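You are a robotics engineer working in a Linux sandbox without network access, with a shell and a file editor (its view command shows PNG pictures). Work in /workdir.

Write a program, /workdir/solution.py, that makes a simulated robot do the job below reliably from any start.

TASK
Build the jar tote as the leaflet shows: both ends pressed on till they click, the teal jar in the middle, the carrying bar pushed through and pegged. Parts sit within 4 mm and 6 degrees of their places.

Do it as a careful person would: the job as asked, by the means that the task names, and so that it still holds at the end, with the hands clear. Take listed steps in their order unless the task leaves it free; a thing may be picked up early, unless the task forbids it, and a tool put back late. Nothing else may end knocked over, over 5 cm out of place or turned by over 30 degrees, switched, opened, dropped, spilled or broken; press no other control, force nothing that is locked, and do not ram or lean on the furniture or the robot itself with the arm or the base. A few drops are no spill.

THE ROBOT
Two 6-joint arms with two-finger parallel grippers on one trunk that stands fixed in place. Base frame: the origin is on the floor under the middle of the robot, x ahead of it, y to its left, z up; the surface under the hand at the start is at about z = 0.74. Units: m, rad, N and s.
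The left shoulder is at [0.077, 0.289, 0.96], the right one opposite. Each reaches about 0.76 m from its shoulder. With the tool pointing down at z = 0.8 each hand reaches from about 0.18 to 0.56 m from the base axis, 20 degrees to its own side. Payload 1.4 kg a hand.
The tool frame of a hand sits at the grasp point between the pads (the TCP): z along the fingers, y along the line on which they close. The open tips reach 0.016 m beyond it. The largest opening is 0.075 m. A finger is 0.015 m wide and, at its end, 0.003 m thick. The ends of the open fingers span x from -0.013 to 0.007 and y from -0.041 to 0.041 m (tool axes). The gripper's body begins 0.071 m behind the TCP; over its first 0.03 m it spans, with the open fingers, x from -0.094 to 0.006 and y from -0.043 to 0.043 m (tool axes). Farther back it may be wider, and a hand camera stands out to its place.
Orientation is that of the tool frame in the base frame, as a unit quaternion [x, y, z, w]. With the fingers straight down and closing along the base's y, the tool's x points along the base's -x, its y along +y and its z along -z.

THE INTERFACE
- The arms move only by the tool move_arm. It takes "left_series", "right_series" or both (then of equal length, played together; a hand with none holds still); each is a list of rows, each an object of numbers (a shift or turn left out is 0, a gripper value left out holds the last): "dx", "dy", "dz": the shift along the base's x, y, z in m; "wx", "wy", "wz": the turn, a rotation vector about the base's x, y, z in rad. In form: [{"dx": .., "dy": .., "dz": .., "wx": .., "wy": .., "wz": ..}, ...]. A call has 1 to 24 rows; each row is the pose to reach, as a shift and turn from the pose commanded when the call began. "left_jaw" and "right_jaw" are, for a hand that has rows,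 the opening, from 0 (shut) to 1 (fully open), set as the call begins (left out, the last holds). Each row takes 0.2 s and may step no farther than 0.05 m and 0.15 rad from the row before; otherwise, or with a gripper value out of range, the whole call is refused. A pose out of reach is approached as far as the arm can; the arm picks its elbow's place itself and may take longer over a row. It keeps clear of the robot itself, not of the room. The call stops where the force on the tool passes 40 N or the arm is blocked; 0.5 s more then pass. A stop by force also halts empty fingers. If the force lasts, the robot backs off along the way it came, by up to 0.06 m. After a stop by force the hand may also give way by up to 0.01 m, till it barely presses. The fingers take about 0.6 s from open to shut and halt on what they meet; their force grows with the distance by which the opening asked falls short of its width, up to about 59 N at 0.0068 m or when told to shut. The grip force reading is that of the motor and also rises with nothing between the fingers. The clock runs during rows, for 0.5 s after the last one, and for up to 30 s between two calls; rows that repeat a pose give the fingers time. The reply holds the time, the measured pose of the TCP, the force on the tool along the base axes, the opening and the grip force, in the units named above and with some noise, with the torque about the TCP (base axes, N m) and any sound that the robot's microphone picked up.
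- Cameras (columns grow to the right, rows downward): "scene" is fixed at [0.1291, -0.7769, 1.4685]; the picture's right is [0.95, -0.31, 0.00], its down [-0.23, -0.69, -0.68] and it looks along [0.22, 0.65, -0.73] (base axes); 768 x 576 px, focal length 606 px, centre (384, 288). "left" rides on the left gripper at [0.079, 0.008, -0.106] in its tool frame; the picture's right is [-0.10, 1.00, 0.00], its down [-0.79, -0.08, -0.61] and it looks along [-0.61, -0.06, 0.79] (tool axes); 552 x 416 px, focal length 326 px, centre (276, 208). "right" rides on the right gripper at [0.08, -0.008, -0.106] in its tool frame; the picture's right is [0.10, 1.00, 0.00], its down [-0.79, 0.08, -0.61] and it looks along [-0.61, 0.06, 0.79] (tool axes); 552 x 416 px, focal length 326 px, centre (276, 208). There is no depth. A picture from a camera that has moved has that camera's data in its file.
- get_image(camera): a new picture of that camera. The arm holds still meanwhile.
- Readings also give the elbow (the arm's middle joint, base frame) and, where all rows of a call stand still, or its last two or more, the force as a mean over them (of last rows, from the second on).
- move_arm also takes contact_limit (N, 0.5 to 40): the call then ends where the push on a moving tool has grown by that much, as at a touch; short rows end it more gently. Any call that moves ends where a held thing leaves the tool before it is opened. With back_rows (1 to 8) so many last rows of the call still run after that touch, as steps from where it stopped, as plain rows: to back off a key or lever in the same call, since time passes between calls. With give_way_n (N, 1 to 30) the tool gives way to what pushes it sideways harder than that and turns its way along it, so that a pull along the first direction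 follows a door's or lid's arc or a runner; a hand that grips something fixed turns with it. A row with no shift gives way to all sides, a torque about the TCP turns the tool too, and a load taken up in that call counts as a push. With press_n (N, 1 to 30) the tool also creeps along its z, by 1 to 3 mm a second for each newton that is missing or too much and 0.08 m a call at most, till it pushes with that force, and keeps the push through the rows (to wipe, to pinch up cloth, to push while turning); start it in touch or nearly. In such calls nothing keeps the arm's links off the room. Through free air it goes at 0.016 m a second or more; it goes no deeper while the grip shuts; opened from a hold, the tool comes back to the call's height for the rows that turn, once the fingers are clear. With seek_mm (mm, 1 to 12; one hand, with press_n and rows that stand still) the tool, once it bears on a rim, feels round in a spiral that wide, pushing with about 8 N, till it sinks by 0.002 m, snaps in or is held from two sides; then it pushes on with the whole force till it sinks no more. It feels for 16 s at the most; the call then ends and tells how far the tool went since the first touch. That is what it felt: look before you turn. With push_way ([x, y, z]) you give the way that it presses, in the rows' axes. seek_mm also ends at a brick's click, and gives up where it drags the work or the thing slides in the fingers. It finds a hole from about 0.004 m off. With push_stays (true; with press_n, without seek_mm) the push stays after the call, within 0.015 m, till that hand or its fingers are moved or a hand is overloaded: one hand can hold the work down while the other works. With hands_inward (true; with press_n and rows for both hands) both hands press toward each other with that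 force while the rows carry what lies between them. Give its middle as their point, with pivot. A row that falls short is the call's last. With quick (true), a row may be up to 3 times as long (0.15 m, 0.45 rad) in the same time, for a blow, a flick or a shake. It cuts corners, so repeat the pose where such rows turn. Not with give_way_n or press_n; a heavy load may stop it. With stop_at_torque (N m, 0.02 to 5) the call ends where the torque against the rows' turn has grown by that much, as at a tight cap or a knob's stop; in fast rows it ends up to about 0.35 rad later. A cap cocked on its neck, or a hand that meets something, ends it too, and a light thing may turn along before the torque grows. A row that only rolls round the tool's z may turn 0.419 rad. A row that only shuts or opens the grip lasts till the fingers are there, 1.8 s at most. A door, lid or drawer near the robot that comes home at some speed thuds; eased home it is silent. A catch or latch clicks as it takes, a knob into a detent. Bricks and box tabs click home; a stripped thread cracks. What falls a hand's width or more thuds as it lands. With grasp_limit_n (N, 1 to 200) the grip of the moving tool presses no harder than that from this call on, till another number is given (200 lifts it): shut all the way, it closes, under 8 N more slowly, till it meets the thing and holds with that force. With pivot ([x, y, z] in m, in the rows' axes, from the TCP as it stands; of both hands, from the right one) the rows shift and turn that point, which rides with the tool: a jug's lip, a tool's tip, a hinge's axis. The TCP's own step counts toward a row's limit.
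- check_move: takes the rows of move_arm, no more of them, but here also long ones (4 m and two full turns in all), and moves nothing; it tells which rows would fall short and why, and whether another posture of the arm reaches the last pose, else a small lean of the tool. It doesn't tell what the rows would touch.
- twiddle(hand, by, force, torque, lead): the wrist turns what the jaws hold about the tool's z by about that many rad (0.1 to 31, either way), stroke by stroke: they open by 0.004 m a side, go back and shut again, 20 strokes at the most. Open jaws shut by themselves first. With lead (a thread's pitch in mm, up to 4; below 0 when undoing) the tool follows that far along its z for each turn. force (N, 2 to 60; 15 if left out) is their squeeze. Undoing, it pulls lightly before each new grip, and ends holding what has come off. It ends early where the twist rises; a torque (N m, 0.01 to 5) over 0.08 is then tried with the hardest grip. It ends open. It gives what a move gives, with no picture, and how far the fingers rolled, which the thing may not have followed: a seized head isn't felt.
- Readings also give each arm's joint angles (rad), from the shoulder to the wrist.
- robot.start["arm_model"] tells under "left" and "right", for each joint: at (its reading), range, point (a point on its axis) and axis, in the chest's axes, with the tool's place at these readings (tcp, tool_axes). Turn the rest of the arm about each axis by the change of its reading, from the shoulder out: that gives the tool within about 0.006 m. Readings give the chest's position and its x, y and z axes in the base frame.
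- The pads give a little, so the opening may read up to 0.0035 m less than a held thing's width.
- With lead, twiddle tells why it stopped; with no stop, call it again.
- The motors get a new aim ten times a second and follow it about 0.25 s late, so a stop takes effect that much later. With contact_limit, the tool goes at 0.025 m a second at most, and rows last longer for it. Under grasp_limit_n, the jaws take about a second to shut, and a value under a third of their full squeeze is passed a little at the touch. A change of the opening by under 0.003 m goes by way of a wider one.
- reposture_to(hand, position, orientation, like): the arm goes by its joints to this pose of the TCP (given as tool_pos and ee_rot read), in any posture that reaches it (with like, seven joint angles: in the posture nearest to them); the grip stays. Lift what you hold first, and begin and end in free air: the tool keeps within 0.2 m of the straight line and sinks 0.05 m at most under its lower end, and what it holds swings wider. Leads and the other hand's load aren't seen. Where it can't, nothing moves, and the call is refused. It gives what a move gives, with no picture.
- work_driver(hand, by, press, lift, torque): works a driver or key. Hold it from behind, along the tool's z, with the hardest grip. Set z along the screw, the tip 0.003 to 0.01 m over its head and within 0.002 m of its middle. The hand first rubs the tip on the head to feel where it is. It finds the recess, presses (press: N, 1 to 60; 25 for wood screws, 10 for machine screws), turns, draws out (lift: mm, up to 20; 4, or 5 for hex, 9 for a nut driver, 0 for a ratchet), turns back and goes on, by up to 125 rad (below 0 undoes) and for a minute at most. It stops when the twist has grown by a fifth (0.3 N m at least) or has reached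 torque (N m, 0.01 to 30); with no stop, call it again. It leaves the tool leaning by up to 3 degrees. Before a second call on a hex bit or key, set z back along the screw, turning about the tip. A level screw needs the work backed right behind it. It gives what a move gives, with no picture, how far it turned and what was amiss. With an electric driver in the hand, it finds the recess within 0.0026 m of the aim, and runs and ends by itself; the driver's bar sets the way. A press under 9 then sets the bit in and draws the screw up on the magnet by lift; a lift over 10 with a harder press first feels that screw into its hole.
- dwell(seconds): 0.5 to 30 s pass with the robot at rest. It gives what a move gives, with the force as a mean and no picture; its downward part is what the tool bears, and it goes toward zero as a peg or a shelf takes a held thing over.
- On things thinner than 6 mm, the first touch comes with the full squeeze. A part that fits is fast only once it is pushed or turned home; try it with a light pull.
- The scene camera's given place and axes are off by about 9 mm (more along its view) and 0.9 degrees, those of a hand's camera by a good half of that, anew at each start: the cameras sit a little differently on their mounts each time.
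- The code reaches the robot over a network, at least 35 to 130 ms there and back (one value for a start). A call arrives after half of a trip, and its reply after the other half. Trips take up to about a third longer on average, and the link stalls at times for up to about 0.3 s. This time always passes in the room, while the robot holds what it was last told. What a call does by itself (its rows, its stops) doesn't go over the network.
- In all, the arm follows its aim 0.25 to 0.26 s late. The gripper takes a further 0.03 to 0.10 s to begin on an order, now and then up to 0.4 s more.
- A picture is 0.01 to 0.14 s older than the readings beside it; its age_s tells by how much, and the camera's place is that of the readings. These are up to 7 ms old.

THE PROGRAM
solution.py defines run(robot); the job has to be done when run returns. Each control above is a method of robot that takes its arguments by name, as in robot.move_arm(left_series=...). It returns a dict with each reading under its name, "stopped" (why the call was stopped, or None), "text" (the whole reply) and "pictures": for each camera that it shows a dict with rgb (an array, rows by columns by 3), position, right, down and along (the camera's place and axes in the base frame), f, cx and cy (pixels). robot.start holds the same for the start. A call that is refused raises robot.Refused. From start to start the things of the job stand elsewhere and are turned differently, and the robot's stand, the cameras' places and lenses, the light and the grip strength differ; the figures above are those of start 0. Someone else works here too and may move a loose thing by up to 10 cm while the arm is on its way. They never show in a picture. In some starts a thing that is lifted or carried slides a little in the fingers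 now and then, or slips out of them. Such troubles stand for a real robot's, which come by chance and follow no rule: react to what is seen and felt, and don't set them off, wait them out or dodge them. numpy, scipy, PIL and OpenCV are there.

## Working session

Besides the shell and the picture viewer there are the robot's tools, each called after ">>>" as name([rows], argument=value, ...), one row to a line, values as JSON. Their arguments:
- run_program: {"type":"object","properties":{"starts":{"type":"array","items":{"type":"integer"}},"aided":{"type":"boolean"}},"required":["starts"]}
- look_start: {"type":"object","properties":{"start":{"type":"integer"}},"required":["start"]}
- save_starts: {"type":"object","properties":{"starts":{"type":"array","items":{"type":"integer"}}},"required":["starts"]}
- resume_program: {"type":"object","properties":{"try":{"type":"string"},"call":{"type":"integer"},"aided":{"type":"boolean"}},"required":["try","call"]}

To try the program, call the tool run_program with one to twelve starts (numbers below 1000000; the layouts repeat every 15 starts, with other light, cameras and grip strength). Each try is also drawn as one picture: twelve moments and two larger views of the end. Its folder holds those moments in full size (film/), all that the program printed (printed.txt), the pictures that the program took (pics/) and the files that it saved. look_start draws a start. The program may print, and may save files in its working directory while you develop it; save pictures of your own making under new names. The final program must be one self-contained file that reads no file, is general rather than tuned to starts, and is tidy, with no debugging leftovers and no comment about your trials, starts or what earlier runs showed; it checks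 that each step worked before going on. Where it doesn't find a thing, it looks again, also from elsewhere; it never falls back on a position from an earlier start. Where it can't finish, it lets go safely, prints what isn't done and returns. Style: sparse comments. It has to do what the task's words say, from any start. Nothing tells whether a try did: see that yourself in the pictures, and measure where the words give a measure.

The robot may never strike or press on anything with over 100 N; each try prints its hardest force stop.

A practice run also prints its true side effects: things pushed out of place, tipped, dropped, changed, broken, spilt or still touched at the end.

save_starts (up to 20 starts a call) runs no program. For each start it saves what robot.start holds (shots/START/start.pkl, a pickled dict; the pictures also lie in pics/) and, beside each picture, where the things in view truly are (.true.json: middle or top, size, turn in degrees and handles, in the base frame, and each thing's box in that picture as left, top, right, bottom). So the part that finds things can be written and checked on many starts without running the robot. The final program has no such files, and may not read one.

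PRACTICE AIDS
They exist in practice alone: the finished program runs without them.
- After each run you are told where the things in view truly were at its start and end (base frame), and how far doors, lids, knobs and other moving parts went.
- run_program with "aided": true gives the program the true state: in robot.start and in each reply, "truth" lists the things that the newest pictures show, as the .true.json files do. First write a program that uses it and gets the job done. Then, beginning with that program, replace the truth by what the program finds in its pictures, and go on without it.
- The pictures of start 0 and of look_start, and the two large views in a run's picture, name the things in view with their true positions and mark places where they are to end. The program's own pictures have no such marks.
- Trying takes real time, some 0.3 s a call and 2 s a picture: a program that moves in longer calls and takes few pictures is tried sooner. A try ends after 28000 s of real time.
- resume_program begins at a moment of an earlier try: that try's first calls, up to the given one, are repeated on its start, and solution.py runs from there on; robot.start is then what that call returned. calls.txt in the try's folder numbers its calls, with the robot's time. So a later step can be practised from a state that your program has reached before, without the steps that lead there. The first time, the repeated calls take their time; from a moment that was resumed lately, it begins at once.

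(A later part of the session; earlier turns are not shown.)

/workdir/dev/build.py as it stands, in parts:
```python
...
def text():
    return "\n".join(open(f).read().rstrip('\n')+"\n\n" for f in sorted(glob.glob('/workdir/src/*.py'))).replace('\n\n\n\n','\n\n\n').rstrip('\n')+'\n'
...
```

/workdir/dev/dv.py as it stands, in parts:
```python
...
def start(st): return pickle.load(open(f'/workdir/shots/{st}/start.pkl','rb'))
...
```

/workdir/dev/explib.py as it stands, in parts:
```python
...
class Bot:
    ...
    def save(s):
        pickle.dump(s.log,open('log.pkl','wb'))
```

>>> run_program(starts=[418,419,420,421,422,423,424,425,426,427,428,429])

```text
start 418: the program ran to its end; ended at 1077 s after 533 calls; force stops 0; side effects: none; picture: runs/061_start418/film.png
truly, at the start (base frame, m): tote floor middle [0.414, -0.052, 0.751], turned -96.0 degrees; turned peg middle [0.318, -0.104, 0.766], turned 61.0 degrees; turned peg middle [0.269, -0.244, 0.766], turned -54.0 degrees; side slat middle [0.512, -0.026, 0.754], turned 93.0 degrees; side slat middle [0.594, 0.042, 0.754], turned -80.0 degrees; side slat middle [0.311, 0.169, 0.754], turned 93.0 degrees; side slat middle [0.367, 0.233, 0.754], turned -85.0 degrees; painted jar middle [0.524, -0.309, 0.77], turned 27.0 degrees; painted jar middle [0.32, -0.307, 0.77], turned 12.0 degrees; painted jar middle [0.417, -0.315, 0.77], turned 2.0 degrees; carrying bar middle [0.461, -0.239, 0.748], turned -4.0 degrees; tote end middle [0.48, 0.252, 0.833], turned -96.0 degrees; tote end middle [0.473, 0.182, 0.833], turned -96.0 degrees; slotted stand middle [0.477, 0.217, 0.758], turned -96.0 degrees; peg block middle [0.345, -0.405, 0.754], turned -90.0 degrees
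truly, at the end (base frame, m): tote floor middle [0.414, -0.052, 0.751], turned -96.0 degrees; turned peg middle [0.401, -0.184, 0.91], turned 81.0 degrees; turned peg middle [0.426, 0.077, 0.91], turned -71.0 degrees; side slat middle [0.457, -0.056, 0.78], turned 84.0 degrees; side slat middle [0.457, -0.056, 0.808], turned -96.0 degrees; side slat middle [0.371, -0.047, 0.78], turned 84.0 degrees; side slat middle [0.371, -0.048, 0.808], turned -96.0 degrees; painted jar middle [0.42, 0.016, 0.782], turned 150.0 degrees; painted jar middle [0.413, -0.052, 0.782], turned 14.0 degrees; carrying bar middle [0.413, -0.054, 0.897], turned -96.0 degrees; tote end middle [0.425, 0.062, 0.838], turned -96.0 degrees; tote end middle [0.402, -0.166, 0.838], turned -96.0 degrees; peg block middle [0.345, -0.405, 0.754], turned -90.0 degrees; slotted stand middle [0.476, 0.214, 0.758], turned -96.0 degrees; small pink t-shirt middle [0.422, -0.606, 0.766]
Setback: the right arm was stopped: stopped in row 10 (right hand): the held thing left the tool; the commanded pose is now the measured one.
Setback: something is in the upper slat's way.
Setback: the teal jar is not where it was.
Setback: the right arm was stopped: stopped in row 9 (right hand): the held thing left the tool; the commanded pose is now the measured one.
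The tote is built.

start 419: the program ran to its end; ended at 955 s after 481 calls; force stops 0; side effects: none; picture: runs/061_start419/film.png
truly, at the start (base frame, m): tote floor middle [0.422, -0.08, 0.751], turned -90.0 degrees; turned peg middle [0.35, -0.337, 0.766], turned 25.0 degrees; turned peg middle [0.399, -0.284, 0.766], turned 71.0 degrees; side slat middle [0.304, -0.05, 0.754], turned 91.0 degrees; side slat middle [0.522, -0.068, 0.754], turned -82.0 degrees; side slat middle [0.302, 0.252, 0.754], turned -94.0 degrees; side slat middle [0.443, 0.25, 0.754], turned 100.0 degrees; painted jar middle [0.544, -0.342, 0.77], turned 20.0 degrees; painted jar middle [0.296, -0.294, 0.77], turned -91.0 degrees; painted jar middle [0.462, -0.36, 0.77], turned -34.0 degrees; carrying bar middle [0.45, -0.245, 0.748], turned 0.0 degrees; tote end middle [0.567, 0.265, 0.833], turned -86.0 degrees; tote end middle [0.572, 0.195, 0.833], turned -86.0 degrees; peg block middle [0.345, -0.405, 0.754], turned -90.0 degrees; leaflet middle [0.714, -0.1, 0.873], turned -89.0 degrees; slotted stand middle [0.57, 0.23, 0.758], turned -86.0 degrees
truly, at the end (base frame, m): tote floor middle [0.422, -0.08, 0.751], turned -90.0 degrees; turned peg middle [0.424, 0.05, 0.91], turned -8.0 degrees; turned peg middle [0.421, -0.212, 0.91], turned 177.0 degrees; side slat middle [0.379, -0.079, 0.78], turned 89.0 degrees; side slat middle [0.464, -0.08, 0.78], turned -91.0 degrees; side slat middle [0.379, -0.08, 0.808], turned 90.0 degrees; side slat middle [0.465, -0.08, 0.808], turned 90.0 degrees; painted jar middle [0.423, -0.012, 0.782], turned 146.0 degrees; painted jar middle [0.421, -0.08, 0.782], turned -115.0 degrees; painted jar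 middle [0.422, -0.147, 0.782], turned 132.0 degrees; carrying bar middle [0.422, -0.081, 0.897], turned -90.0 degrees; tote end middle [0.421, -0.195, 0.838], turned -90.0 degrees; tote end middle [0.422, 0.035, 0.838], turned -90.0 degrees; peg block middle [0.345, -0.405, 0.754], turned -90.0 degrees; small pink t-shirt middle [0.422, -0.606, 0.766]; slotted stand middle [0.57, 0.23, 0.758], turned -86.0 degrees
Setback: the right arm was stopped: stopped in row 11 (right hand): the held thing left the tool; the commanded pose is now the measured one.
The tote is built.

start 420: the program ran to its end; ended at 930 s after 477 calls; force stops 0; side effects: none; picture: runs/061_start420/film.png
truly, at the start (base frame, m): tote floor middle [0.384, -0.024, 0.751], turned -91.0 degrees; turned peg middle [0.24, -0.507, 0.766], turned 113.0 degrees; turned peg middle [0.31, -0.492, 0.766], turned 152.0 degrees; side slat middle [0.481, -0.038, 0.754], turned -93.0 degrees; side slat middle [0.293, 0.004, 0.754], turned -90.0 degrees; side slat middle [0.237, 0.205, 0.754], turned -94.0 degrees; side slat middle [0.396, 0.268, 0.754], turned 96.0 degrees; painted jar middle [0.447, -0.324, 0.77], turned -41.0 degrees; painted jar middle [0.257, -0.313, 0.77], turned 3.0 degrees; painted jar middle [0.33, -0.315, 0.77], turned -101.0 degrees; carrying bar middle [0.402, -0.235, 0.748], turned -5.0 degrees; tote end middle [0.519, 0.258, 0.833], turned -99.0 degrees; tote end middle [0.508, 0.189, 0.833], turned -99.0 degrees; slotted stand middle [0.513, 0.224, 0.758], turned -99.0 degrees; peg block middle [0.295, -0.405, 0.754], turned -90.0 degrees; leaflet middle [0.713, 0.013, 0.873], turned -87.0 degrees
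truly, at the end (base frame, m): tote floor middle [0.383, -0.024, 0.751], turned -91.0 degrees; turned peg middle [0.385, 0.108, 0.91], turned -32.0 degrees; turned peg middle [0.383, -0.154, 0.91], turned -140.0 degrees; side slat middle [0.341, -0.023, 0.808], turned -91.0 degrees; side slat middle [0.427, -0.024, 0.78], turned -91.0 degrees; side slat middle [0.427, -0.025, 0.808], turned 89.0 degrees; painted jar middle [0.385, 0.044, 0.782], turned 106.0 degrees; painted jar middle [0.384, -0.025, 0.782], turned 101.0 degrees; painted jar middle [0.383, -0.092, 0.782], turned 95.0 degrees; carrying bar middle [0.384, -0.023, 0.897], turned -91.0 degrees; tote end middle [0.385, 0.091, 0.838], turned -91.0 degrees; tote end middle [0.382, -0.139, 0.838], turned -91.0 degrees; peg block middle [0.295, -0.405, 0.754], turned -90.0 degrees; small pink t-shirt middle [0.372, -0.606, 0.766]; slotted stand middle [0.513, 0.224, 0.758], turned -99.0 degrees
Setback: the left arm was stopped: stopped in row 9 (left hand): the held thing left the tool; the commanded pose is now the measured one.
The tote is built.

start 421: the program ran to its end; ended at 947 s after 495 calls; force stops 1, the hardest at 40 N; side effects: none; picture: runs/061_start421/film.png
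truly, at the start (base frame, m): tote floor middle [0.439, -0.076, 0.751], turned -82.0 degrees; turned peg middle [0.328, -0.275, 0.766], turned 73.0 degrees; turned peg middle [0.282, -0.466, 0.766], turned -100.0 degrees; side slat middle [0.576, -0.059, 0.754], turned -89.0 degrees; side slat middle [0.62, -0.039, 0.754], turned -92.0 degrees; side slat middle [0.294, 0.154, 0.754], turned 87.0 degrees; side slat middle [0.353, 0.271, 0.754], turned 94.0 degrees; painted jar middle [0.592, -0.336, 0.77], turned 25.0 degrees; painted jar middle [0.329, -0.33, 0.77], turned 2.0 degrees; painted jar middle [0.484, -0.337, 0.77], turned 36.0 degrees; carrying bar middle [0.463, -0.24, 0.748], turned 1.0 degrees; tote end middle [0.517, 0.255, 0.833], turned -53.0 degrees; tote end middle [0.559, 0.199, 0.833], turned -53.0 degrees; peg block middle [0.345, -0.405, 0.754], turned -90.0 degrees; small pink t-shirt middle [0.422, -0.606, 0.766]; slotted stand middle [0.538, 0.227, 0.758], turned -53.0 degrees
truly, at the end (base frame, m): tote floor middle [0.439, -0.075, 0.751], turned -82.0 degrees; turned peg middle [0.42, 0.055, 0.91], turned 84.0 degrees; turned peg middle [0.458, -0.205, 0.91], turned -37.0 degrees; side slat middle [0.482, -0.068, 0.808], turned -82.0 degrees; side slat middle [0.396, -0.08, 0.808], turned -82.0 degrees; side slat middle [0.481, -0.068, 0.78], turned 98.0 degrees; side slat middle [0.397, -0.081, 0.78], turned -82.0 degrees; painted jar middle [0.449, -0.142, 0.782], turned 6.0 degrees; painted jar middle [0.439, -0.074, 0.782], turned 81.0 degrees; painted jar middle [0.429, -0.007, 0.782], turned 85.0 degrees; carrying bar middle [0.439, -0.075, 0.897], turned -82.0 degrees; tote end middle [0.455, -0.188, 0.838], turned -82.0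 degrees; tote end middle [0.422, 0.039, 0.838], turned -82.0 degrees; peg block middle [0.345, -0.405, 0.754], turned -90.0 degrees; small pink t-shirt middle [0.422, -0.606, 0.766]; slotted stand middle [0.537, 0.228, 0.758], turned -53.0 degrees
The tote is built.

start 422: the program ran to its end; ended at 942 s after 476 calls; force stops 0; side effects: none; picture: runs/061_start422/film.png
truly, at the start (base frame, m): tote floor middle [0.411, -0.065, 0.751], turned -98.0 degrees; turned peg middle [0.264, -0.322, 0.766], turned 137.0 degrees; turned peg middle [0.299, -0.486, 0.766], turned 41.0 degrees; side slat middle [0.526, -0.049, 0.754], turned -81.0 degrees; side slat middle [0.597, -0.046, 0.754], turned -86.0 degrees; side slat middle [0.279, 0.177, 0.754], turned -92.0 degrees; side slat middle [0.421, 0.22, 0.754], turned -83.0 degrees; painted jar middle [0.506, -0.341, 0.77], turned 32.0 degrees; painted jar middle [0.321, -0.298, 0.77], turned 6.0 degrees; painted jar middle [0.421, -0.304, 0.77], turned -2.0 degrees; carrying bar middle [0.464, -0.24, 0.748], turned 0.0 degrees; tote end middle [0.53, 0.246, 0.833], turned -72.0 degrees; tote end middle [0.552, 0.179, 0.833], turned -72.0 degrees; slotted stand middle [0.541, 0.213, 0.758], turned -72.0 degrees; peg block middle [0.345, -0.405, 0.754], turned -90.0 degrees
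truly, at the end (base frame, m): tote floor middle [0.414, -0.058, 0.751], turned -98.0 degrees; turned peg middle [0.397, -0.188, 0.91], turned 98.0 degrees; side slat middle [0.458, -0.063, 0.808], turned -98.0 degrees; side slat middle [0.372, -0.052, 0.808], turned -98.0 degrees; side slat middle [0.457, -0.063, 0.78], turned -98.0 degrees; side slat middle [0.372, -0.052, 0.78], turned -98.0 degrees; painted jar middle [0.407, -0.124, 0.782], turned -133.0 degrees; painted jar middle [0.415, -0.058, 0.782], turned 23.0 degrees; painted jar middle [0.424, 0.01, 0.782], turned 101.0 degrees; carrying bar middle [0.415, -0.059, 0.897], turned -98.0 degrees; tote end middle [0.43, 0.056, 0.838], turned -97.0 degrees; tote end middle [0.399, -0.172, 0.838], turned -98.0 degrees; peg block middle [0.345, -0.405, 0.754], turned -90.0 degrees; small pink t-shirt middle [0.422, -0.606, 0.766]; slotted stand middle [0.541, 0.213, 0.758], turned -72.0 degrees
The tote is built.

start 423: the program ran to its end; ended at 975 s after 488 calls; force stops 0; side effects: none; picture: runs/061_start423/film.png
truly, at the start (base frame, m): tote floor middle [0.454, -0.069, 0.751], turned -87.0 degrees; turned peg middle [0.329, -0.458, 0.766], turned 49.0 degrees; turned peg middle [0.348, -0.393, 0.772], turned 9.0 degrees; side slat middle [0.555, -0.078, 0.754], turned -86.0 degrees; side slat middle [0.599, -0.042, 0.754], turned -87.0 degrees; side slat middle [0.326, 0.135, 0.754], turned 102.0 degrees; side slat middle [0.532, 0.343, 0.754], turned -14.0 degrees; painted jar middle [0.561, -0.305, 0.77], turned 49.0 degrees; painted jar middle [0.331, -0.308, 0.77], turned -32.0 degrees; painted jar middle [0.445, -0.321, 0.77], turned 31.0 degrees; carrying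 bar middle [0.418, -0.243, 0.748], turned 1.0 degrees; tote end middle [0.555, 0.226, 0.833], turned -107.0 degrees; tote end middle [0.534, 0.16, 0.833], turned -107.0 degrees; peg block middle [0.322, -0.397, 0.754], turned -81.0 degrees; slotted stand middle [0.545, 0.193, 0.758], turned -107.0 degrees; leaflet middle [0.741, -0.157, 0.873], turned -87.0 degrees
truly, at the end (base frame, m): tote floor middle [0.454, -0.068, 0.751], turned -87.0 degrees; turned peg middle [0.448, 0.063, 0.91], turned -111.0 degrees; turned peg middle [0.461, -0.2, 0.91], turned 63.0 degrees; side slat middle [0.411, -0.07, 0.808], turned -87.0 degrees; side slat middle [0.497, -0.066, 0.808], turned -87.0 degrees; side slat middle [0.497, -0.065, 0.78], turned 93.0 degrees; side slat middle [0.411, -0.07, 0.78], turned -87.0 degrees; painted jar middle [0.457, -0.136, 0.782], turned -111.0 degrees; painted jar middle [0.454, -0.068, 0.782], turned 26.0 degrees; painted jar middle [0.449, -0.002, 0.782], turned 177.0 degrees; carrying bar middle [0.454, -0.069, 0.897], turned -87.0 degrees; tote end middle [0.447, 0.047, 0.838], turned -87.0 degrees; tote end middle [0.46, -0.183, 0.838], turned -87.0 degrees; peg block middle [0.323, -0.397, 0.754], turned -81.0 degrees; small pink t-shirt middle [0.422, -0.606, 0.766]; slotted stand middle [0.543, 0.19, 0.758], turned -107.0 degrees
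Setback: the bar is not where it was.
The tote is built.

start 424: the program ran to its end; ended at 939 s after 474 calls; force stops 0; side effects: none; picture: runs/061_start424/film.png
truly, at the start (base frame, m): tote floor middle [0.384, 0.016, 0.751], turned -128.0 degrees; turned peg middle [0.266, -0.309, 0.766], turned 137.0 degrees; turned peg middle [0.273, -0.195, 0.766], turned 57.0 degrees; side slat middle [0.551, 0.039, 0.754], turned -83.0 degrees; side slat middle [0.596, 0.052, 0.754], turned -90.0 degrees; side slat middle [0.301, 0.316, 0.754], turned -82.0 degrees; side slat middle [0.417, 0.303, 0.754], turned -93.0 degrees; painted jar middle [0.51, -0.255, 0.77], turned -29.0 degrees; painted jar middle [0.327, -0.214, 0.77], turned -10.0 degrees; painted jar middle [0.406, -0.233, 0.77], turned -2.0 degrees; carrying bar middle [0.45, -0.146, 0.748], turned -1.0 degrees; tote end middle [0.521, 0.389, 0.833], turned -92.0 degrees; tote end middle [0.519, 0.319, 0.833], turned -92.0 degrees; peg block middle [0.345, -0.305, 0.754], turned -90.0 degrees; slotted stand middle [0.52, 0.354, 0.758], turned -92.0 degrees
truly, at the end (base frame, m): tote floor middle [0.384, 0.016, 0.751], turned -128.0 degrees; turned peg middle [0.303, -0.089, 0.91], turned 100.0 degrees; turned peg middle [0.465, 0.119, 0.91], turned 177.0 degrees; side slat middle [0.35, 0.043, 0.808], turned -128.0 degrees; side slat middle [0.417, -0.011, 0.808], turned 52.0 degrees; side slat middle [0.417, -0.011, 0.78], turned -128.0 degrees; side slat middle [0.35, 0.042, 0.78], turned -128.0 degrees; painted jar middle [0.341, -0.038, 0.782], turned 65.0 degrees; painted jar middle [0.382, 0.015, 0.782], turned 119.0 degrees; painted jar middle [0.425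, 0.07, 0.782], turned 90.0 degrees; carrying bar middle [0.384, 0.015, 0.897], turned -128.0 degrees; tote end middle [0.455, 0.107, 0.838], turned -129.0 degrees; tote end middle [0.313, -0.074, 0.838], turned -129.0 degrees; small pink t-shirt middle [0.422, -0.506, 0.766]; peg block middle [0.345, -0.305, 0.754], turned -90.0 degrees; slotted stand middle [0.52, 0.354, 0.758], turned -92.0 degrees
The tote is built.

start 425: the program ran to its end; ended at 937 s after 469 calls; force stops 0; side effects: none; picture: runs/061_start425/film.png
truly, at the start (base frame, m): tote floor middle [0.443, 0.0, 0.751], turned 85.0 degrees; turned peg middle [0.26, -0.102, 0.766], turned -31.0 degrees; turned peg middle [0.326, -0.102, 0.766], turned -88.0 degrees; side slat middle [0.547, -0.019, 0.754], turned -91.0 degrees; side slat middle [0.593, 0.04, 0.754], turned -86.0 degrees; side slat middle [0.32, 0.291, 0.754], turned -90.0 degrees; side slat middle [0.354, 0.331, 0.754], turned 92.0 degrees; painted jar middle [0.517, -0.261, 0.77], turned 152.0 degrees; painted jar middle [0.317, -0.278, 0.77], turned 114.0 degrees; painted jar middle [0.43, -0.247, 0.77], turned -84.0 degrees; carrying bar middle [0.477, -0.174, 0.748], turned -2.0 degrees; tote end middle [0.503, 0.318, 0.833], turned -102.0 degrees; tote end middle [0.488, 0.25, 0.833], turned -102.0 degrees; slotted stand middle [0.496, 0.284, 0.758], turned -102.0 degrees; peg block middle [0.345, -0.355, 0.754], turned -90.0 degrees; leaflet middle [0.743, 0.004, 0.873], turned -92.0 degrees
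truly, at the end (base frame, m): tote floor middle [0.443, 0.0, 0.751], turned 85.0 degrees; turned peg middle [0.432, -0.13, 0.91], turned -51.0 degrees; turned peg middle [0.455, 0.132, 0.91], turned -88.0 degrees; side slat middle [0.4, 0.005, 0.808], turned -95.0 degrees; side slat middle [0.486, -0.003, 0.808], turned -95.0 degrees; side slat middle [0.486, -0.003, 0.78], turned 85.0 degrees; side slat middle [0.4, 0.004, 0.78], turned -95.0 degrees; painted jar middle [0.437, -0.066, 0.782], turned 129.0 degrees; painted jar middle [0.442, 0.002, 0.782], turned 70.0 degrees; painted jar middle [0.45, 0.069, 0.782], turned 43.0 degrees; carrying bar middle [0.443, 0.0, 0.897], turned -95.0 degrees; tote end middle [0.433, -0.114, 0.838], turned 85.0 degrees; tote end middle [0.453, 0.115, 0.838], turned -95.0 degrees; peg block middle [0.345, -0.355, 0.754], turned -90.0 degrees; slotted stand middle [0.496, 0.284, 0.758], turned -102.0 degrees; small pink t-shirt middle [0.422, -0.556, 0.766]
Setback: the jar is not where it was.
The tote is built.

start 426: the program ran to its end; ended at 1287 s after 600 calls; force stops 0; side effects: none; picture: runs/061_start426/film.png
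truly, at the start (base frame, m): tote floor middle [0.411, -0.039, 0.751], turned -88.0 degrees; turned peg middle [0.303, -0.434, 0.772], turned -88.0 degrees; turned peg middle [0.276, -0.116, 0.766], turned -175.0 degrees; side slat middle [0.515, -0.064, 0.754], turned -88.0 degrees; side slat middle [0.585, -0.037, 0.754], turned -94.0 degrees; side slat middle [0.292, 0.061, 0.754], turned -82.0 degrees; side slat middle [0.431, 0.275, 0.754], turned 103.0 degrees; painted jar middle [0.524, -0.344, 0.77], turned 28.0 degrees; painted jar middle [0.297, -0.328, 0.77], turned 0.0 degrees; painted jar middle [0.388, -0.311, 0.77], turned 3.0 degrees; carrying bar middle [0.436, -0.241, 0.748], turned 1.0 degrees; tote end middle [0.579, 0.259, 0.833], turned -102.0 degrees; tote end middle [0.564, 0.19, 0.833], turned -102.0 degrees; peg block middle [0.321, -0.41, 0.754], turned -103.0 degrees; slotted stand middle [0.572, 0.225, 0.758], turned -102.0 degrees; leaflet middle [0.734, -0.134, 0.873], turned -85.0 degrees
truly, at the end (base frame, m): tote floor middle [0.411, -0.039, 0.751], turned -88.0 degrees; turned peg middle [0.408, 0.091, 0.91], turned 59.0 degrees; turned peg middle [0.416, -0.173, 0.91], turned -176.0 degrees; side slat middle [0.454, -0.037, 0.808], turned -88.0 degrees; side slat middle [0.368, -0.041, 0.808], turned -88.0 degrees; side slat middle [0.455, -0.038, 0.78], turned -88.0 degrees; side slat middle [0.368, -0.041, 0.78], turned -88.0 degrees; painted jar middle [0.409, 0.03, 0.782], turned -150.0 degrees; painted jar middle [0.412, -0.038, 0.782], turned -9.0 degrees; painted jar middle [0.414, -0.106, 0.782], turned -160.0 degrees; carrying bar middle [0.411, -0.041, 0.897], turned -88.0 degrees; tote end middle [0.415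, -0.154, 0.838], turned -88.0 degrees; tote end middle [0.407, 0.076, 0.838], turned -88.0 degrees; peg block middle [0.321, -0.41, 0.754], turned -103.0 degrees; small pink t-shirt middle [0.422, -0.606, 0.766]; slotted stand middle [0.572, 0.225, 0.758], turned -102.0 degrees
Setback: the left arm was stopped: stopped in row 11 (left hand): the held thing left the tool; the commanded pose is now the measured one.
Setback: the right arm was stopped: stopped in row 10 (right hand): the held thing left the tool; the commanded pose is now the measured one.
The tote is built.

start 427: the program ran to its end; ended at 893 s after 444 calls; force stops 0; side effects: none; picture: runs/061_start427/film.png
truly, at the start (base frame, m): tote floor middle [0.368, 0.015, 0.751], turned -88.0 degrees; turned peg middle [0.39, -0.306, 0.766], turned 72.0 degrees; turned peg middle [0.213, -0.256, 0.766], turned 147.0 degrees; side slat middle [0.591, -0.016, 0.754], turned -82.0 degrees; side slat middle [0.527, 0.064, 0.754], turned -83.0 degrees; side slat middle [0.246, 0.156, 0.754], turned -94.0 degrees; side slat middle [0.305, 0.392, 0.754], turned 98.0 degrees; painted jar middle [0.535, -0.219, 0.77], turned 97.0 degrees; painted jar middle [0.28, -0.214, 0.77], turned -10.0 degrees; painted jar middle [0.444, -0.239, 0.77], turned -130.0 degrees; carrying bar middle [0.398, -0.147, 0.748], turned 0.0 degrees; tote end middle [0.427, 0.333, 0.833], turned -79.0 degrees; tote end middle [0.441, 0.264, 0.833], turned -79.0 degrees; slotted stand middle [0.434, 0.299, 0.758], turned -79.0 degrees; peg block middle [0.295, -0.305, 0.754], turned -90.0 degrees
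truly, at the end (base frame, m): tote floor middle [0.368, 0.015, 0.751], turned -88.0 degrees; turned peg middle [0.364, 0.147, 0.91], turned 37.0 degrees; turned peg middle [0.372, -0.117, 0.91], turned 41.0 degrees; side slat middle [0.411, 0.017, 0.808], turned -88.0 degrees; side slat middle [0.325, 0.014, 0.808], turned -88.0 degrees; side slat middle [0.325, 0.014, 0.78], turned -88.0 degrees; side slat middle [0.411, 0.016, 0.78], turned -88.0 degrees; painted jar middle [0.366, 0.083, 0.782], turned -103.0 degrees; painted jar middle [0.368, 0.016, 0.782], turned 60.0 degrees; painted jar middle [0.369, -0.053, 0.782], turned 47.0 degrees; carrying bar middle [0.368, 0.015, 0.897], turned -88.0 degrees; tote end middle [0.364, 0.13, 0.838], turned 92.0 degrees; tote end middle [0.372, -0.1, 0.838], turned -88.0 degrees; small pink t-shirt middle [0.372, -0.506, 0.766]; slotted stand middle [0.434, 0.299, 0.758], turned -79.0 degrees; peg block middle [0.295, -0.305, 0.754], turned -90.0 degrees
The tote is built.

start 428: the program ran to its end; ended at 897 s after 455 calls; force stops 0; side effects: none; picture: runs/061_start428/film.png
truly, at the start (base frame, m): tote floor middle [0.434, -0.069, 0.751], turned -87.0 degrees; turned peg middle [0.262, -0.386, 0.766], turned 23.0 degrees; turned peg middle [0.313, -0.175, 0.766], turned 57.0 degrees; side slat middle [0.542, -0.076, 0.754], turned 90.0 degrees; side slat middle [0.605, -0.067, 0.754], turned -87.0 degrees; side slat middle [0.276, 0.215, 0.754], turned -89.0 degrees; side slat middle [0.5, 0.33, 0.754], turned -177.0 degrees; painted jar middle [0.508, -0.329, 0.77], turned 102.0 degrees; painted jar middle [0.285, -0.311, 0.77], turned -35.0 degrees; painted jar middle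 [0.37, -0.313, 0.77], turned -27.0 degrees; carrying bar middle [0.45, -0.245, 0.748], turned 0.0 degrees; tote end middle [0.531, 0.201, 0.833], turned -106.0 degrees; tote end middle [0.512, 0.134, 0.833], turned -106.0 degrees; slotted stand middle [0.521, 0.168, 0.758], turned -106.0 degrees; peg block middle [0.345, -0.405, 0.754], turned -90.0 degrees
truly, at the end (base frame, m): tote floor middle [0.434, -0.069, 0.751], turned -87.0 degrees; turned peg middle [0.44, -0.201, 0.91], turned 42.0 degrees; turned peg middle [0.429, 0.061, 0.91], turned 59.0 degrees; side slat middle [0.478, -0.067, 0.808], turned 93.0 degrees; side slat middle [0.392, -0.07, 0.808], turned -87.0 degrees; side slat middle [0.478, -0.067, 0.78], turned -87.0 degrees; side slat middle [0.392, -0.072, 0.78], turned 93.0 degrees; painted jar middle [0.431, -0.001, 0.782], turned 135.0 degrees; painted jar middle [0.434, -0.069, 0.782], turned -3.0 degrees; painted jar middle [0.437, -0.137, 0.782], turned 177.0 degrees; carrying bar middle [0.435, -0.07, 0.897], turned -88.0 degrees; tote end middle [0.429, 0.046, 0.838], turned -88.0 degrees; tote end middle [0.439, -0.184, 0.838], turned -87.0 degrees; peg block middle [0.345, -0.405, 0.754], turned -90.0 degrees; small pink t-shirt middle [0.422, -0.606, 0.766]; slotted stand middle [0.52, 0.164, 0.758], turned -106.0 degrees
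The tote is built.

start 429: the program ran to its end; ended at 937 s after 493 calls; force stops 0; side effects: none; picture: runs/061_start429/film.png
truly, at the start (base frame, m): tote floor middle [0.425, -0.077, 0.751], turned -125.0 degrees; turned peg middle [0.326, -0.49, 0.766], turned 66.0 degrees; turned peg middle [0.485, -0.491, 0.766], turned -12.0 degrees; side slat middle [0.514, 0.097, 0.754], turned 3.0 degrees; side slat middle [0.595, -0.083, 0.754], turned -80.0 degrees; side slat middle [0.404, 0.278, 0.754], turned 83.0 degrees; side slat middle [0.324, 0.222, 0.754], turned -94.0 degrees; painted jar middle [0.562, -0.339, 0.77], turned 12.0 degrees; painted jar middle [0.333, -0.335, 0.77], turned 10.0 degrees; painted jar middle [0.453, -0.31, 0.77], turned 18.0 degrees; carrying bar middle [0.454, -0.244, 0.748], turned -1.0 degrees; tote end middle [0.535, 0.275, 0.833], turned -69.0 degrees; tote end middle [0.56, 0.209, 0.833], turned -69.0 degrees; peg block middle [0.345, -0.405, 0.754], turned -90.0 degrees; slotted stand middle [0.547, 0.242, 0.758], turned -69.0 degrees
truly, at the end (base frame, m): tote floor middle [0.425, -0.076, 0.751], turned -125.0 degrees; turned peg middle [0.501, 0.031, 0.91], turned -134.0 degrees; turned peg middle [0.351, -0.184, 0.91], turned 60.0 degrees; side slat middle [0.46, -0.101, 0.808], turned 55.0 degrees; side slat middle [0.46, -0.101, 0.78], turned -125.0 degrees; side slat middle [0.39, -0.051, 0.808], turned 55.0 degrees; side slat middle [0.39, -0.052, 0.78], turned -125.0 degrees; painted jar middle [0.462, -0.02, 0.782], turned 141.0 degrees; painted jar middle [0.424, -0.076, 0.782], turned -2.0 degrees; painted jar middle [0.386, -0.131, 0.782], turned 179.0 degrees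; carrying bar middle [0.426, -0.076, 0.897], turned 55.0 degrees; tote end middle [0.359, -0.171, 0.838], turned -125.0 degrees; tote end middle [0.491, 0.018, 0.838], turned -125.0 degrees; peg block middle [0.345, -0.405, 0.754], turned -90.0 degrees; small pink t-shirt middle [0.422, -0.606, 0.766]; slotted stand middle [0.547, 0.242, 0.758], turned -69.0 degrees
The tote is built.
```

```bash
cd /workdir; python - <<'E'
from PIL import Image, ImageDraw
import glob
W,H=400,330
out=Image.new('RGB',(4*W,3*H))
for i,s in enumerate(range(418,430)):
    im=Image.open(sorted(glob.glob(f'runs/061_start{s}/film/*.png'))[-1]); w,h=im.size
    c=im.crop((int(w*.36),int(h*.28),int(w*.68),int(h*.28+w*.32*H/W))).resize((W,H),Image.LANCZOS)
    ImageDraw.Draw(c).text((4,4),str(s),fill='yellow'); out.paste(c,(i%4*W,i//4*H))
out.save('dev/ends_061.png'); print(w,h)
E
ls runs/061_start421; grep -v "get_image\|move_arm$" runs/061_start421/calls.txt | head; cat runs/061_start421/printed.txt; ls runs/061_start422/pics | tail -6; cat dev/bycall.py
```

```text
640 400
calls.txt
film
film.png
pics
printed.txt
solution.py
The tote is built.
515_right.json
515_right.png
522_left.json
522_left.png
527_right.json
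527_right.png
"bycall.py run size c1 c2 : the program's pictures between these call numbers"
import sys,glob,cv2,numpy as np
run=sys.argv[1]; size=int(sys.argv[2])
fs=sorted((int(f.split('/')[-1].split('_')[0]),f) for f in glob.glob(f'/workdir/runs/{run}/pics/*.png'))
fs=[f for n,f in fs if n]
calls=[l.split() for l in open(f'/workdir/runs/{run}/calls.txt') if 'get_image' in l]
print(len(fs),len(calls)); ims=[]
for c,f in zip(calls,fs):
    if int(sys.argv[3])<=int(c[0])<=int(sys.argv[4]):
        im=cv2.imread(f)
        if 'scene' not in f: im=im[::-1,::-1]
        im=cv2.resize(im,(size,size*3//4),interpolation=cv2.INTER_AREA).copy(); cv2.putText(im,c[0]+' '+c[1]+' '+f.split('/')[-1][:-4],(4,14),0,.45,(0,255,255),1); ims.append(im)
k=max(1,min(len(ims),1700//size))
while len(ims)%k: ims.append(ims[0]*0)
cv2.imwrite('/workdir/dev/m1.png',np.vstack([np.hstack(ims[i:i+k]) for i in range(0,len(ims),k)]))
```

View /workdir/dev/ends_061.png

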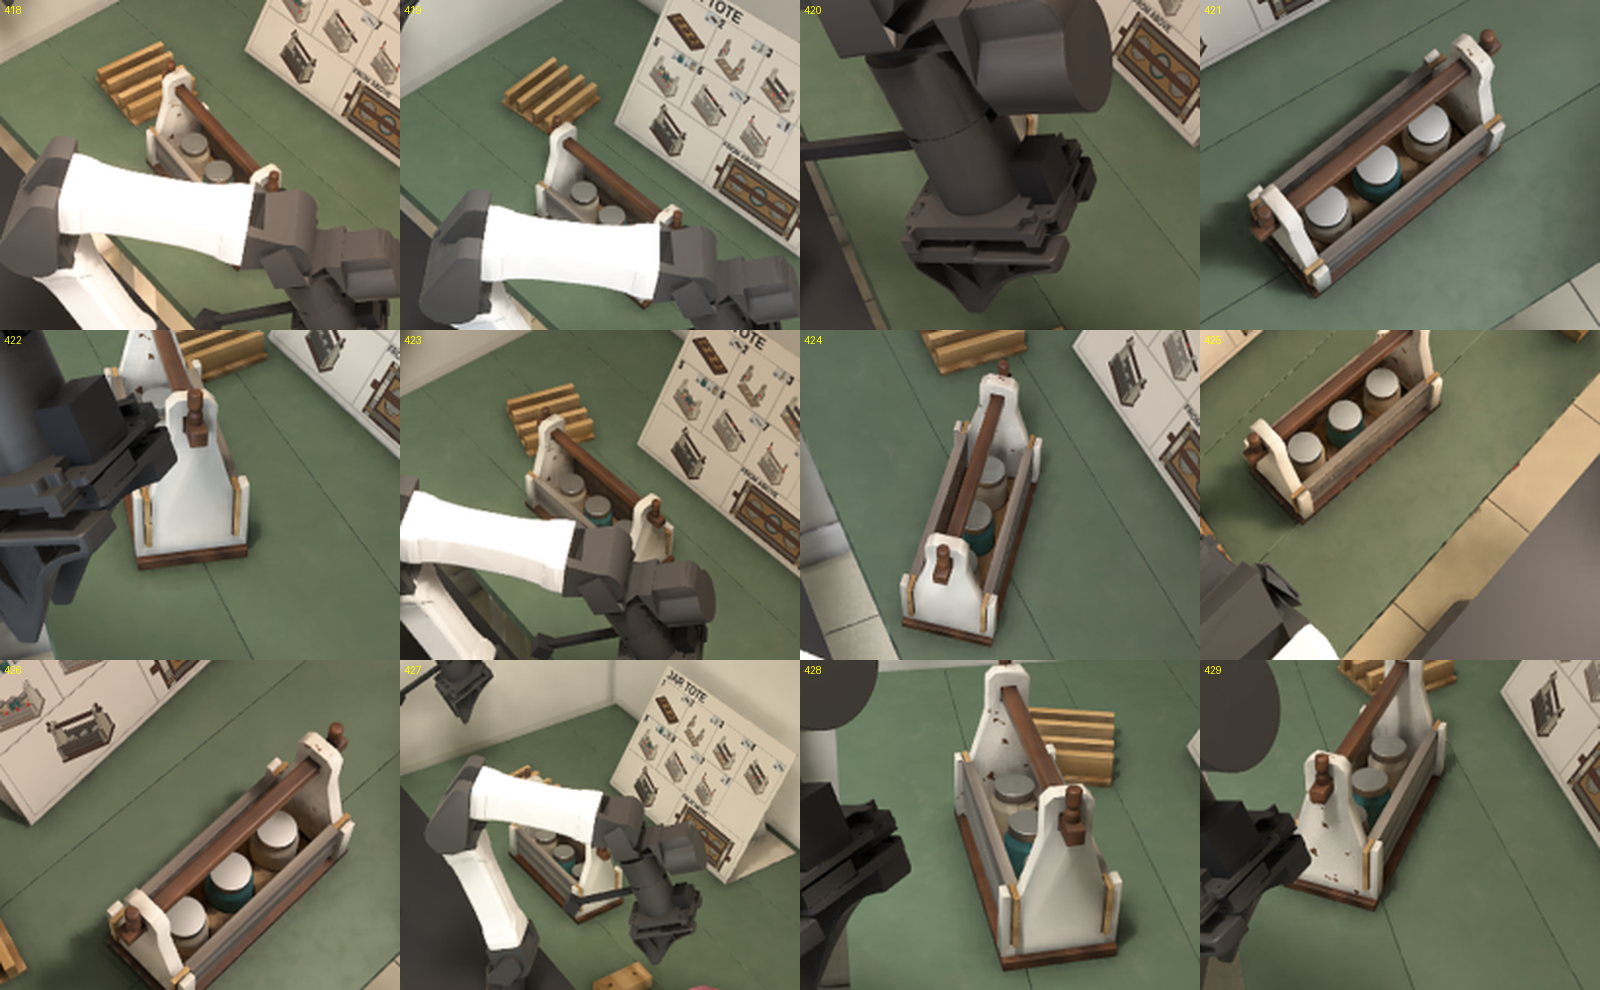

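```bash
cd /workdir; python - <<'E'
from PIL import Image, ImageDraw
import glob
W,H=414,312
out=Image.new('RGB',(4*W,4*H))
for i,s in enumerate((418,419,420,422)):
    fs=sorted(glob.glob(f'runs/061_start{s}/pics/*.png'),key=lambda f:int(f.split('/')[-1].split('_')[0]))[-4:]
    for j,f in enumerate(fs):
        c=Image.open(f).rotate(180).resize((W,H),Image.LANCZOS); ImageDraw.Draw(c).text((4,4),f'{s} '+f.split('/')[-1],fill='yellow'); out.paste(c,(j*W,i*H))
out.save('dev/last_061.png')
E
awk '{d=$2-p; p=$2; printf "%s:%s:%.1f ", $1, substr($4,1,1), d} END {print ""}' runs/061_start421/calls.txt | fold -w 220 | head -24
```

```text
1:m:3.8 2:m:4.5 3:g:0.1 4:m:4.1 5:g:0.1 6:m:4.4 7:g:0.0 8:g:1.4 9:m:5.5 10:g:0.0 11:m:3.3 12:g:0.1 13:m:2.9 14:g:0.1 15:m:3.9 16:m:3.6 17:g:0.1 18:m:3.3 19:g:0.0 20:m:3.4 21:g:0.1 22:m:3.6 23:g:0.1 24:m:2.5 25:g:0.1 26:m
:2.5 27:g:0.1 28:m:4.4 29:g:0.0 30:m:2.4 31:g:0.0 32:m:2.4 33:m:1.7 34:m:2.8 35:g:0.1 36:m:5.0 37:m:4.6 38:m:0.9 39:g:0.1 40:m:2.0 41:g:0.1 42:m:5.1 43:m:1.0 44:g:0.1 45:m:2.7 46:m:1.6 47:m:2.2 48:m:1.4 49:m:1.6 50:m:1.6
 51:m:1.6 52:g:0.0 53:m:2.4 54:m:1.2 55:m:0.9 56:m:1.8 57:m:2.8 58:g:0.1 59:g:0.2 60:m:5.0 61:m:1.0 62:m:4.8 63:m:1.6 64:g:0.1 65:m:2.5 66:g:0.0 67:m:2.1 68:m:1.4 69:m:1.8 70:m:2.8 71:g:0.0 72:m:4.8 73:m:0.9 74:g:0.1 75:
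m:2.1 76:g:0.1 77:m:1.9 78:m:1.6 79:m:1.4 80:g:0.0 81:m:2.2 82:m:1.2 83:m:0.9 84:m:1.8 85:m:2.6 86:g:0.1 87:m:7.9 88:m:0.7 89:m:4.8 90:m:3.7 91:g:0.1 92:m:2.3 93:g:0.1 94:m:2.0 95:m:1.0 96:m:1.8 97:m:2.6 98:g:0.1 99:m:5.
5 100:m:3.8 101:g:0.0 102:m:2.1 103:g:0.1 104:m:2.4 105:m:1.2 106:m:1.4 107:g:0.1 108:m:3.2 109:g:0.1 110:m:5.1 111:m:1.0 112:g:0.1 113:m:4.7 114:g:0.0 115:m:1.2 116:m:2.0 117:m:2.4 118:g:0.1 119:m:6.2 120:m:4.6 121:m:0.
8 122:m:4.5 123:m:2.2 124:g:0.1 125:m:2.3 126:g:0.1 127:m:2.5 128:m:1.2 129:m:2.0 130:m:2.8 131:g:0.1 132:m:5.7 133:m:4.6 134:m:4.6 135:g:0.0 136:m:2.5 137:g:0.0 138:m:2.3 139:g:0.2 140:m:2.1 141:m:1.2 142:g:0.1 143:m:2.
8 144:g:0.1 145:m:5.2 146:m:4.6 147:m:3.8 148:g:0.1 149:m:4.6 150:g:0.1 151:m:1.1 152:m:1.8 153:m:2.4 154:g:0.0 155:m:6.9 156:m:1.7 157:m:4.7 158:m:2.5 159:g:0.1 160:m:2.2 161:g:0.1 162:m:2.4 163:m:1.7 164:m:2.6 165:g:0.
1 166:m:2.8 167:g:0.1 168:m:2.0 169:g:0.1 170:m:2.2 171:g:0.1 172:m:3.1 173:g:0.1 174:m:5.3 175:m:0.7 176:g:0.1 177:m:3.6 178:g:0.1 179:m:1.3 180:m:1.8 181:m:2.7 182:g:0.1 183:m:5.4 184:g:0.1 185:m:2.3 186:g:0.1 187:m:2.
8 188:m:2.0 189:m:2.6 190:g:0.0 191:m:5.3 192:m:3.6 193:g:0.1 194:m:1.8 195:g:0.0 196:m:2.2 197:g:0.0 198:m:3.8 199:g:0.0 200:m:5.0 201:m:1.0 202:g:0.1 203:m:3.9 204:g:0.1 205:m:1.4 206:m:1.8 207:m:2.6 208:g:0.0 209:m:6.
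3 210:m:1.8 211:g:0.1 212:m:2.4 213:g:0.0 214:m:2.4 215:m:0.8 216:m:2.6 217:g:0.1 218:m:5.3 219:m:4.5 220:g:0.1 221:m:3.2 222:g:0.1 223:m:2.4 224:g:0.1 225:m:3.8 226:g:0.1 227:m:3.4 228:g:0.1 229:g:0.5 230:m:5.7 231:m:3.
6 232:g:0.1 233:m:2.5 234:g:0.0 235:m:2.6 236:g:0.1 237:g:1.3 238:m:1.4 239:m:1.8 240:m:2.4 241:g:0.1 242:m:5.8 243:m:3.4 244:m:5.3 245:m:4.6 246:m:1.5 247:g:0.1 248:m:2.4 249:g:0.1 250:m:2.7 251:m:0.9 252:m:1.0 253:m:1.
8 254:m:3.0 255:g:0.1 256:m:5.1 257:m:3.7 258:g:0.1 259:m:3.7 260:g:0.2 261:m:2.6 262:g:0.1 263:m:2.8 264:g:0.1 265:m:1.7 266:m:1.8 267:m:2.4 268:g:0.0 269:m:6.1 270:m:4.6 271:m:1.5 272:g:0.1 273:m:2.5 274:g:0.1 275:m:2.
1 276:m:1.3 277:m:1.8 278:m:2.6 279:g:0.1 280:m:5.0 281:m:4.6 282:m:2.3 283:g:0.1 284:m:3.0 285:g:0.1 286:m:2.0 287:g:0.1 288:m:2.2 289:g:0.1 290:m:1.1 291:m:1.6 292:m:2.4 293:g:0.0 294:m:5.7 295:m:1.2 296:g:0.1 297:m:5.
6 298:m:4.6 299:m:2.9 300:g:0.1 301:m:2.6 302:g:0.1 303:m:2.5 304:m:1.0 305:m:1.8 306:m:2.8 307:g:0.1 308:m:4.8 309:m:2.6 310:g:0.1 311:m:2.1 312:g:0.1 313:m:5.6 314:m:1.1 315:g:0.1 316:m:1.8 317:m:1.7 318:m:1.6 319:m:1.
6 320:m:1.6 321:m:1.6 322:m:1.4 323:m:1.6 324:m:1.9 325:g:0.1 326:m:1.7 327:m:1.4 328:g:0.1 329:m:2.6 330:g:0.0 331:m:3.4 332:g:0.1 333:m:3.5 334:g:0.1 335:m:1.0 336:m:2.0 337:m:2.8 338:g:0.1 339:g:0.3 340:m:5.0 341:m:1.
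0 342:m:3.4 343:g:0.1 344:m:2.4 345:g:0.1 346:m:2.6 347:m:1.2 348:m:1.8 349:g:0.1 350:g:0.3 351:m:3.0 352:g:0.0 353:m:1.9 354:g:0.1 355:m:1.8 356:m:1.2 357:g:0.0 358:m:1.7 359:m:1.4 360:m:1.4 361:m:1.4 362:m:1.3 363:m:1.
4 364:g:0.1 365:m:4.9 366:m:4.6 367:m:0.8 368:g:0.0 369:m:2.5 370:g:0.1 371:g:0.5 372:m:5.7 373:m:0.8 374:g:0.1 375:m:1.9 376:g:0.0 377:m:1.7 378:m:1.4 379:g:0.1 380:m:4.7 381:m:4.6 382:m:0.7 383:g:0.1 384:m:2.2 385:g:0.
1 386:g:0.4 387:m:2.0 388:m:1.4 389:m:1.4 390:g:0.1 391:m:4.8 392:m:4.5 393:g:0.1 394:m:4.8 395:m:4.6 396:m:1.2 397:g:0.0 398:m:1.1 399:m:1.8 400:m:2.8 401:g:0.1 402:g:0.5 403:m:5.5 404:m:1.4 405:g:0.1 406:m:5.4 407:m:1.
2 408:m:4.6 409:m:2.2 410:g:0.1 411:m:2.3 412:g:0.1 413:m:2.9 414:m:1.8 415:m:2.5 416:g:0.1 417:m:5.1 418:m:2.2 419:g:0.0 420:m:1.9 421:g:0.1 422:m:5.2 423:m:4.6 424:m:2.0 425:g:0.1 426:m:2.1 427:m:1.4 428:m:1.4 429:m:1.
6 430:m:1.6 431:g:0.0 432:m:5.0 433:m:2.4 434:g:0.0 435:m:3.2 436:g:0.0 437:m:2.6 438:g:0.1 439:m:1.1 440:m:1.8 441:m:2.8 442:g:0.1 443:g:0.4 444:m:5.7 445:m:3.6 446:g:0.0 447:m:5.6 448:m:0.9 449:m:4.8 450:m:4.8 451:m:1.
8 452:g:0.0 453:m:2.7 454:g:0.1 455:m:3.4 456:m:1.8 457:m:3.4 458:g:0.1 459:m:4.7 460:m:1.2 461:g:0.1 462:m:2.0 463:g:0.1 464:m:5.2 465:m:3.4 466:g:0.1 467:m:2.1 468:g:0.1 469:m:4.9 470:m:2.5 471:g:0.1 472:m:2.9 473:g:0.
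1 474:m:2.3 475:g:0.1 476:m:1.0 477:m:1.8 478:m:2.8 479:g:0.2 480:g:0.4 481:m:5.4 482:m:1.6 483:g:0.1 484:m:5.0 485:m:5.4 486:m:4.7 487:m:2.1 488:g:0.1 489:m:5.1 490:m:1.8 491:m:5.2 492:m:1.2 493:g:0.1 494:m:5.1 495:m:1.
2 
```

View /workdir/dev/last_061.png

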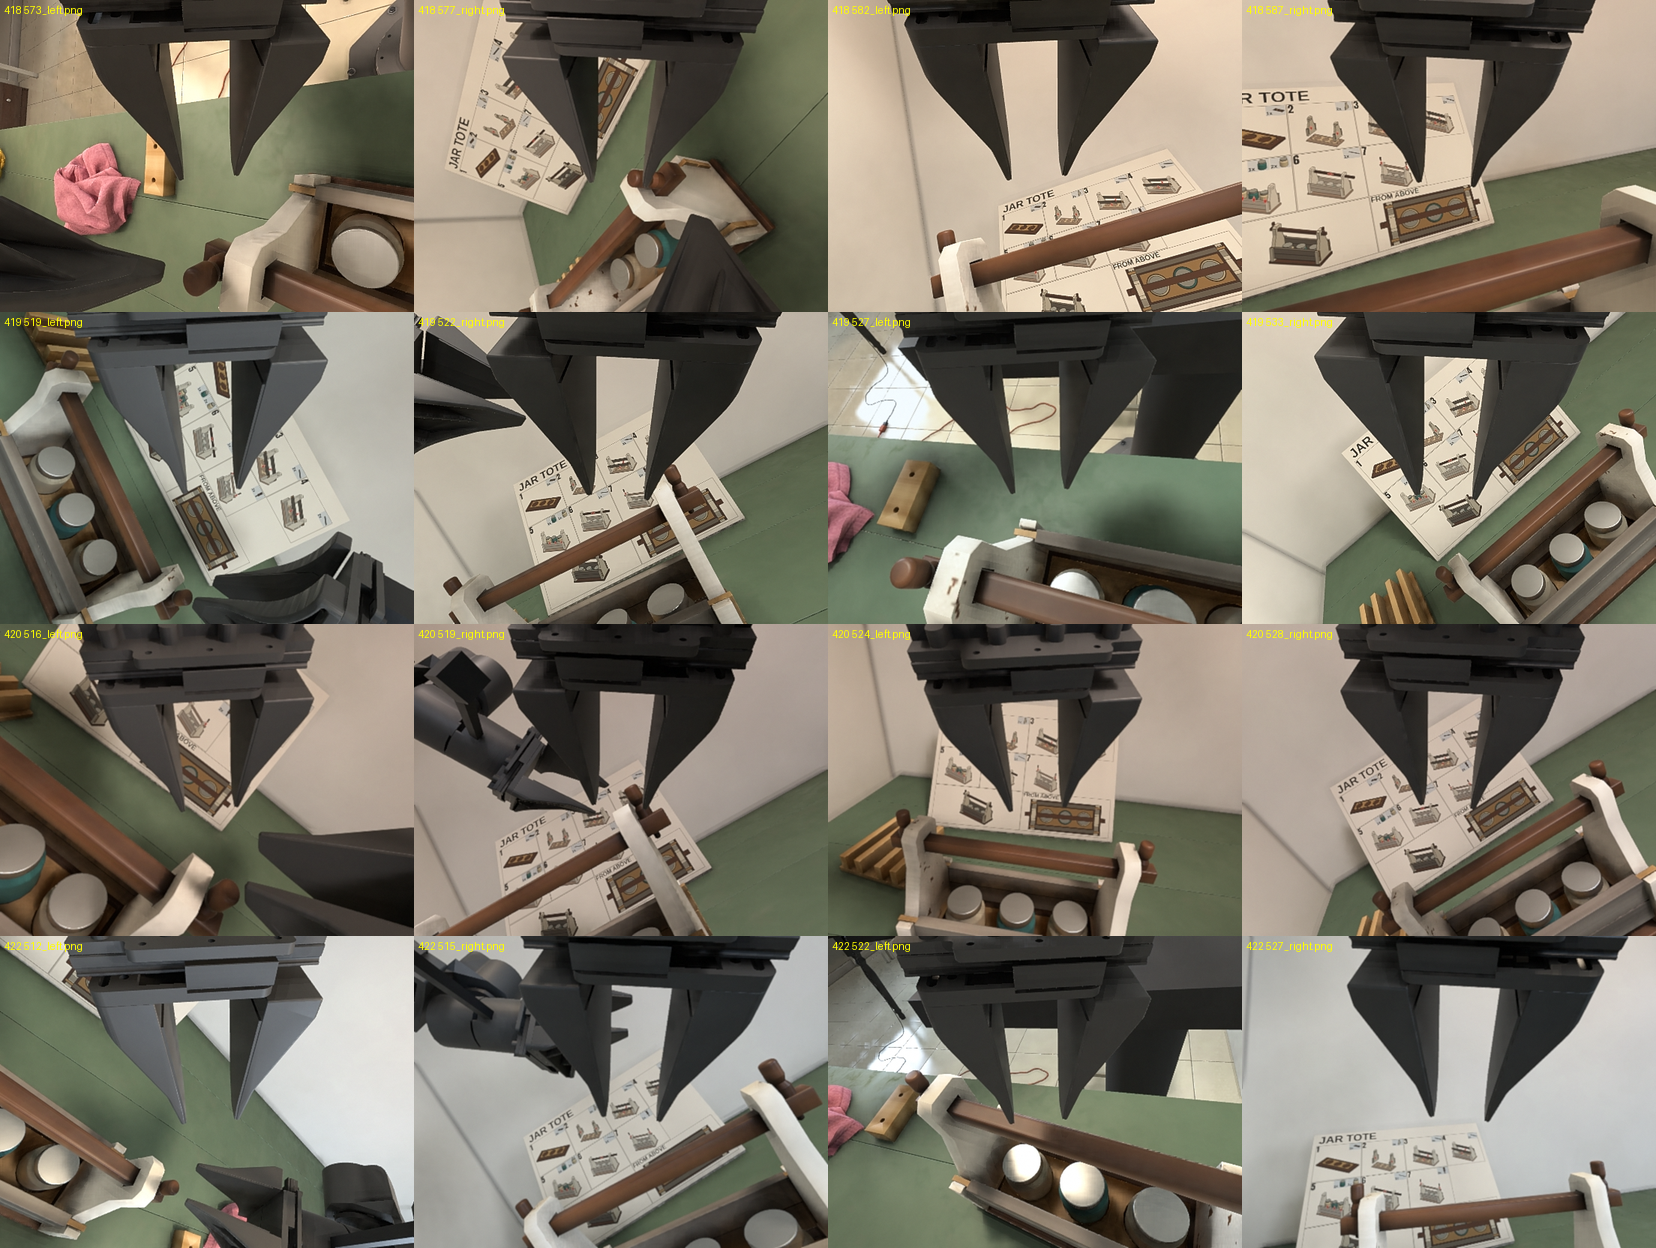

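```bash
cd /workdir; python dev/bycall.py 061_start421 500 211 217; cp dev/m1.png dev/m2.png; python - <<'E'
from PIL import Image
import glob
a=Image.open('/workdir/dev/m2.png'); fs=sorted(glob.glob('/workdir/runs/061_start420/film/*.png'))[-4:-1]
out=Image.new('RGB',(1500,375+330)); out.paste(a,(0,0))
for i,f in enumerate(fs): out.paste(Image.open(f).crop((170,90,470,288)).resize((500,330),Image.LANCZOS),(500*i,375))
out.save('/workdir/dev/m3.png'); print(fs)
E
cat > solution.py <<'E'
def run(robot):
    print(robot.start["text"])
    print(robot.dwell(seconds=1)["text"])
E
```

```text
165 165
['/workdir/runs/061_start420/film/08_584s.png', '/workdir/runs/061_start420/film/09_687s.png', '/workdir/runs/061_start420/film/10_812s.png']
```

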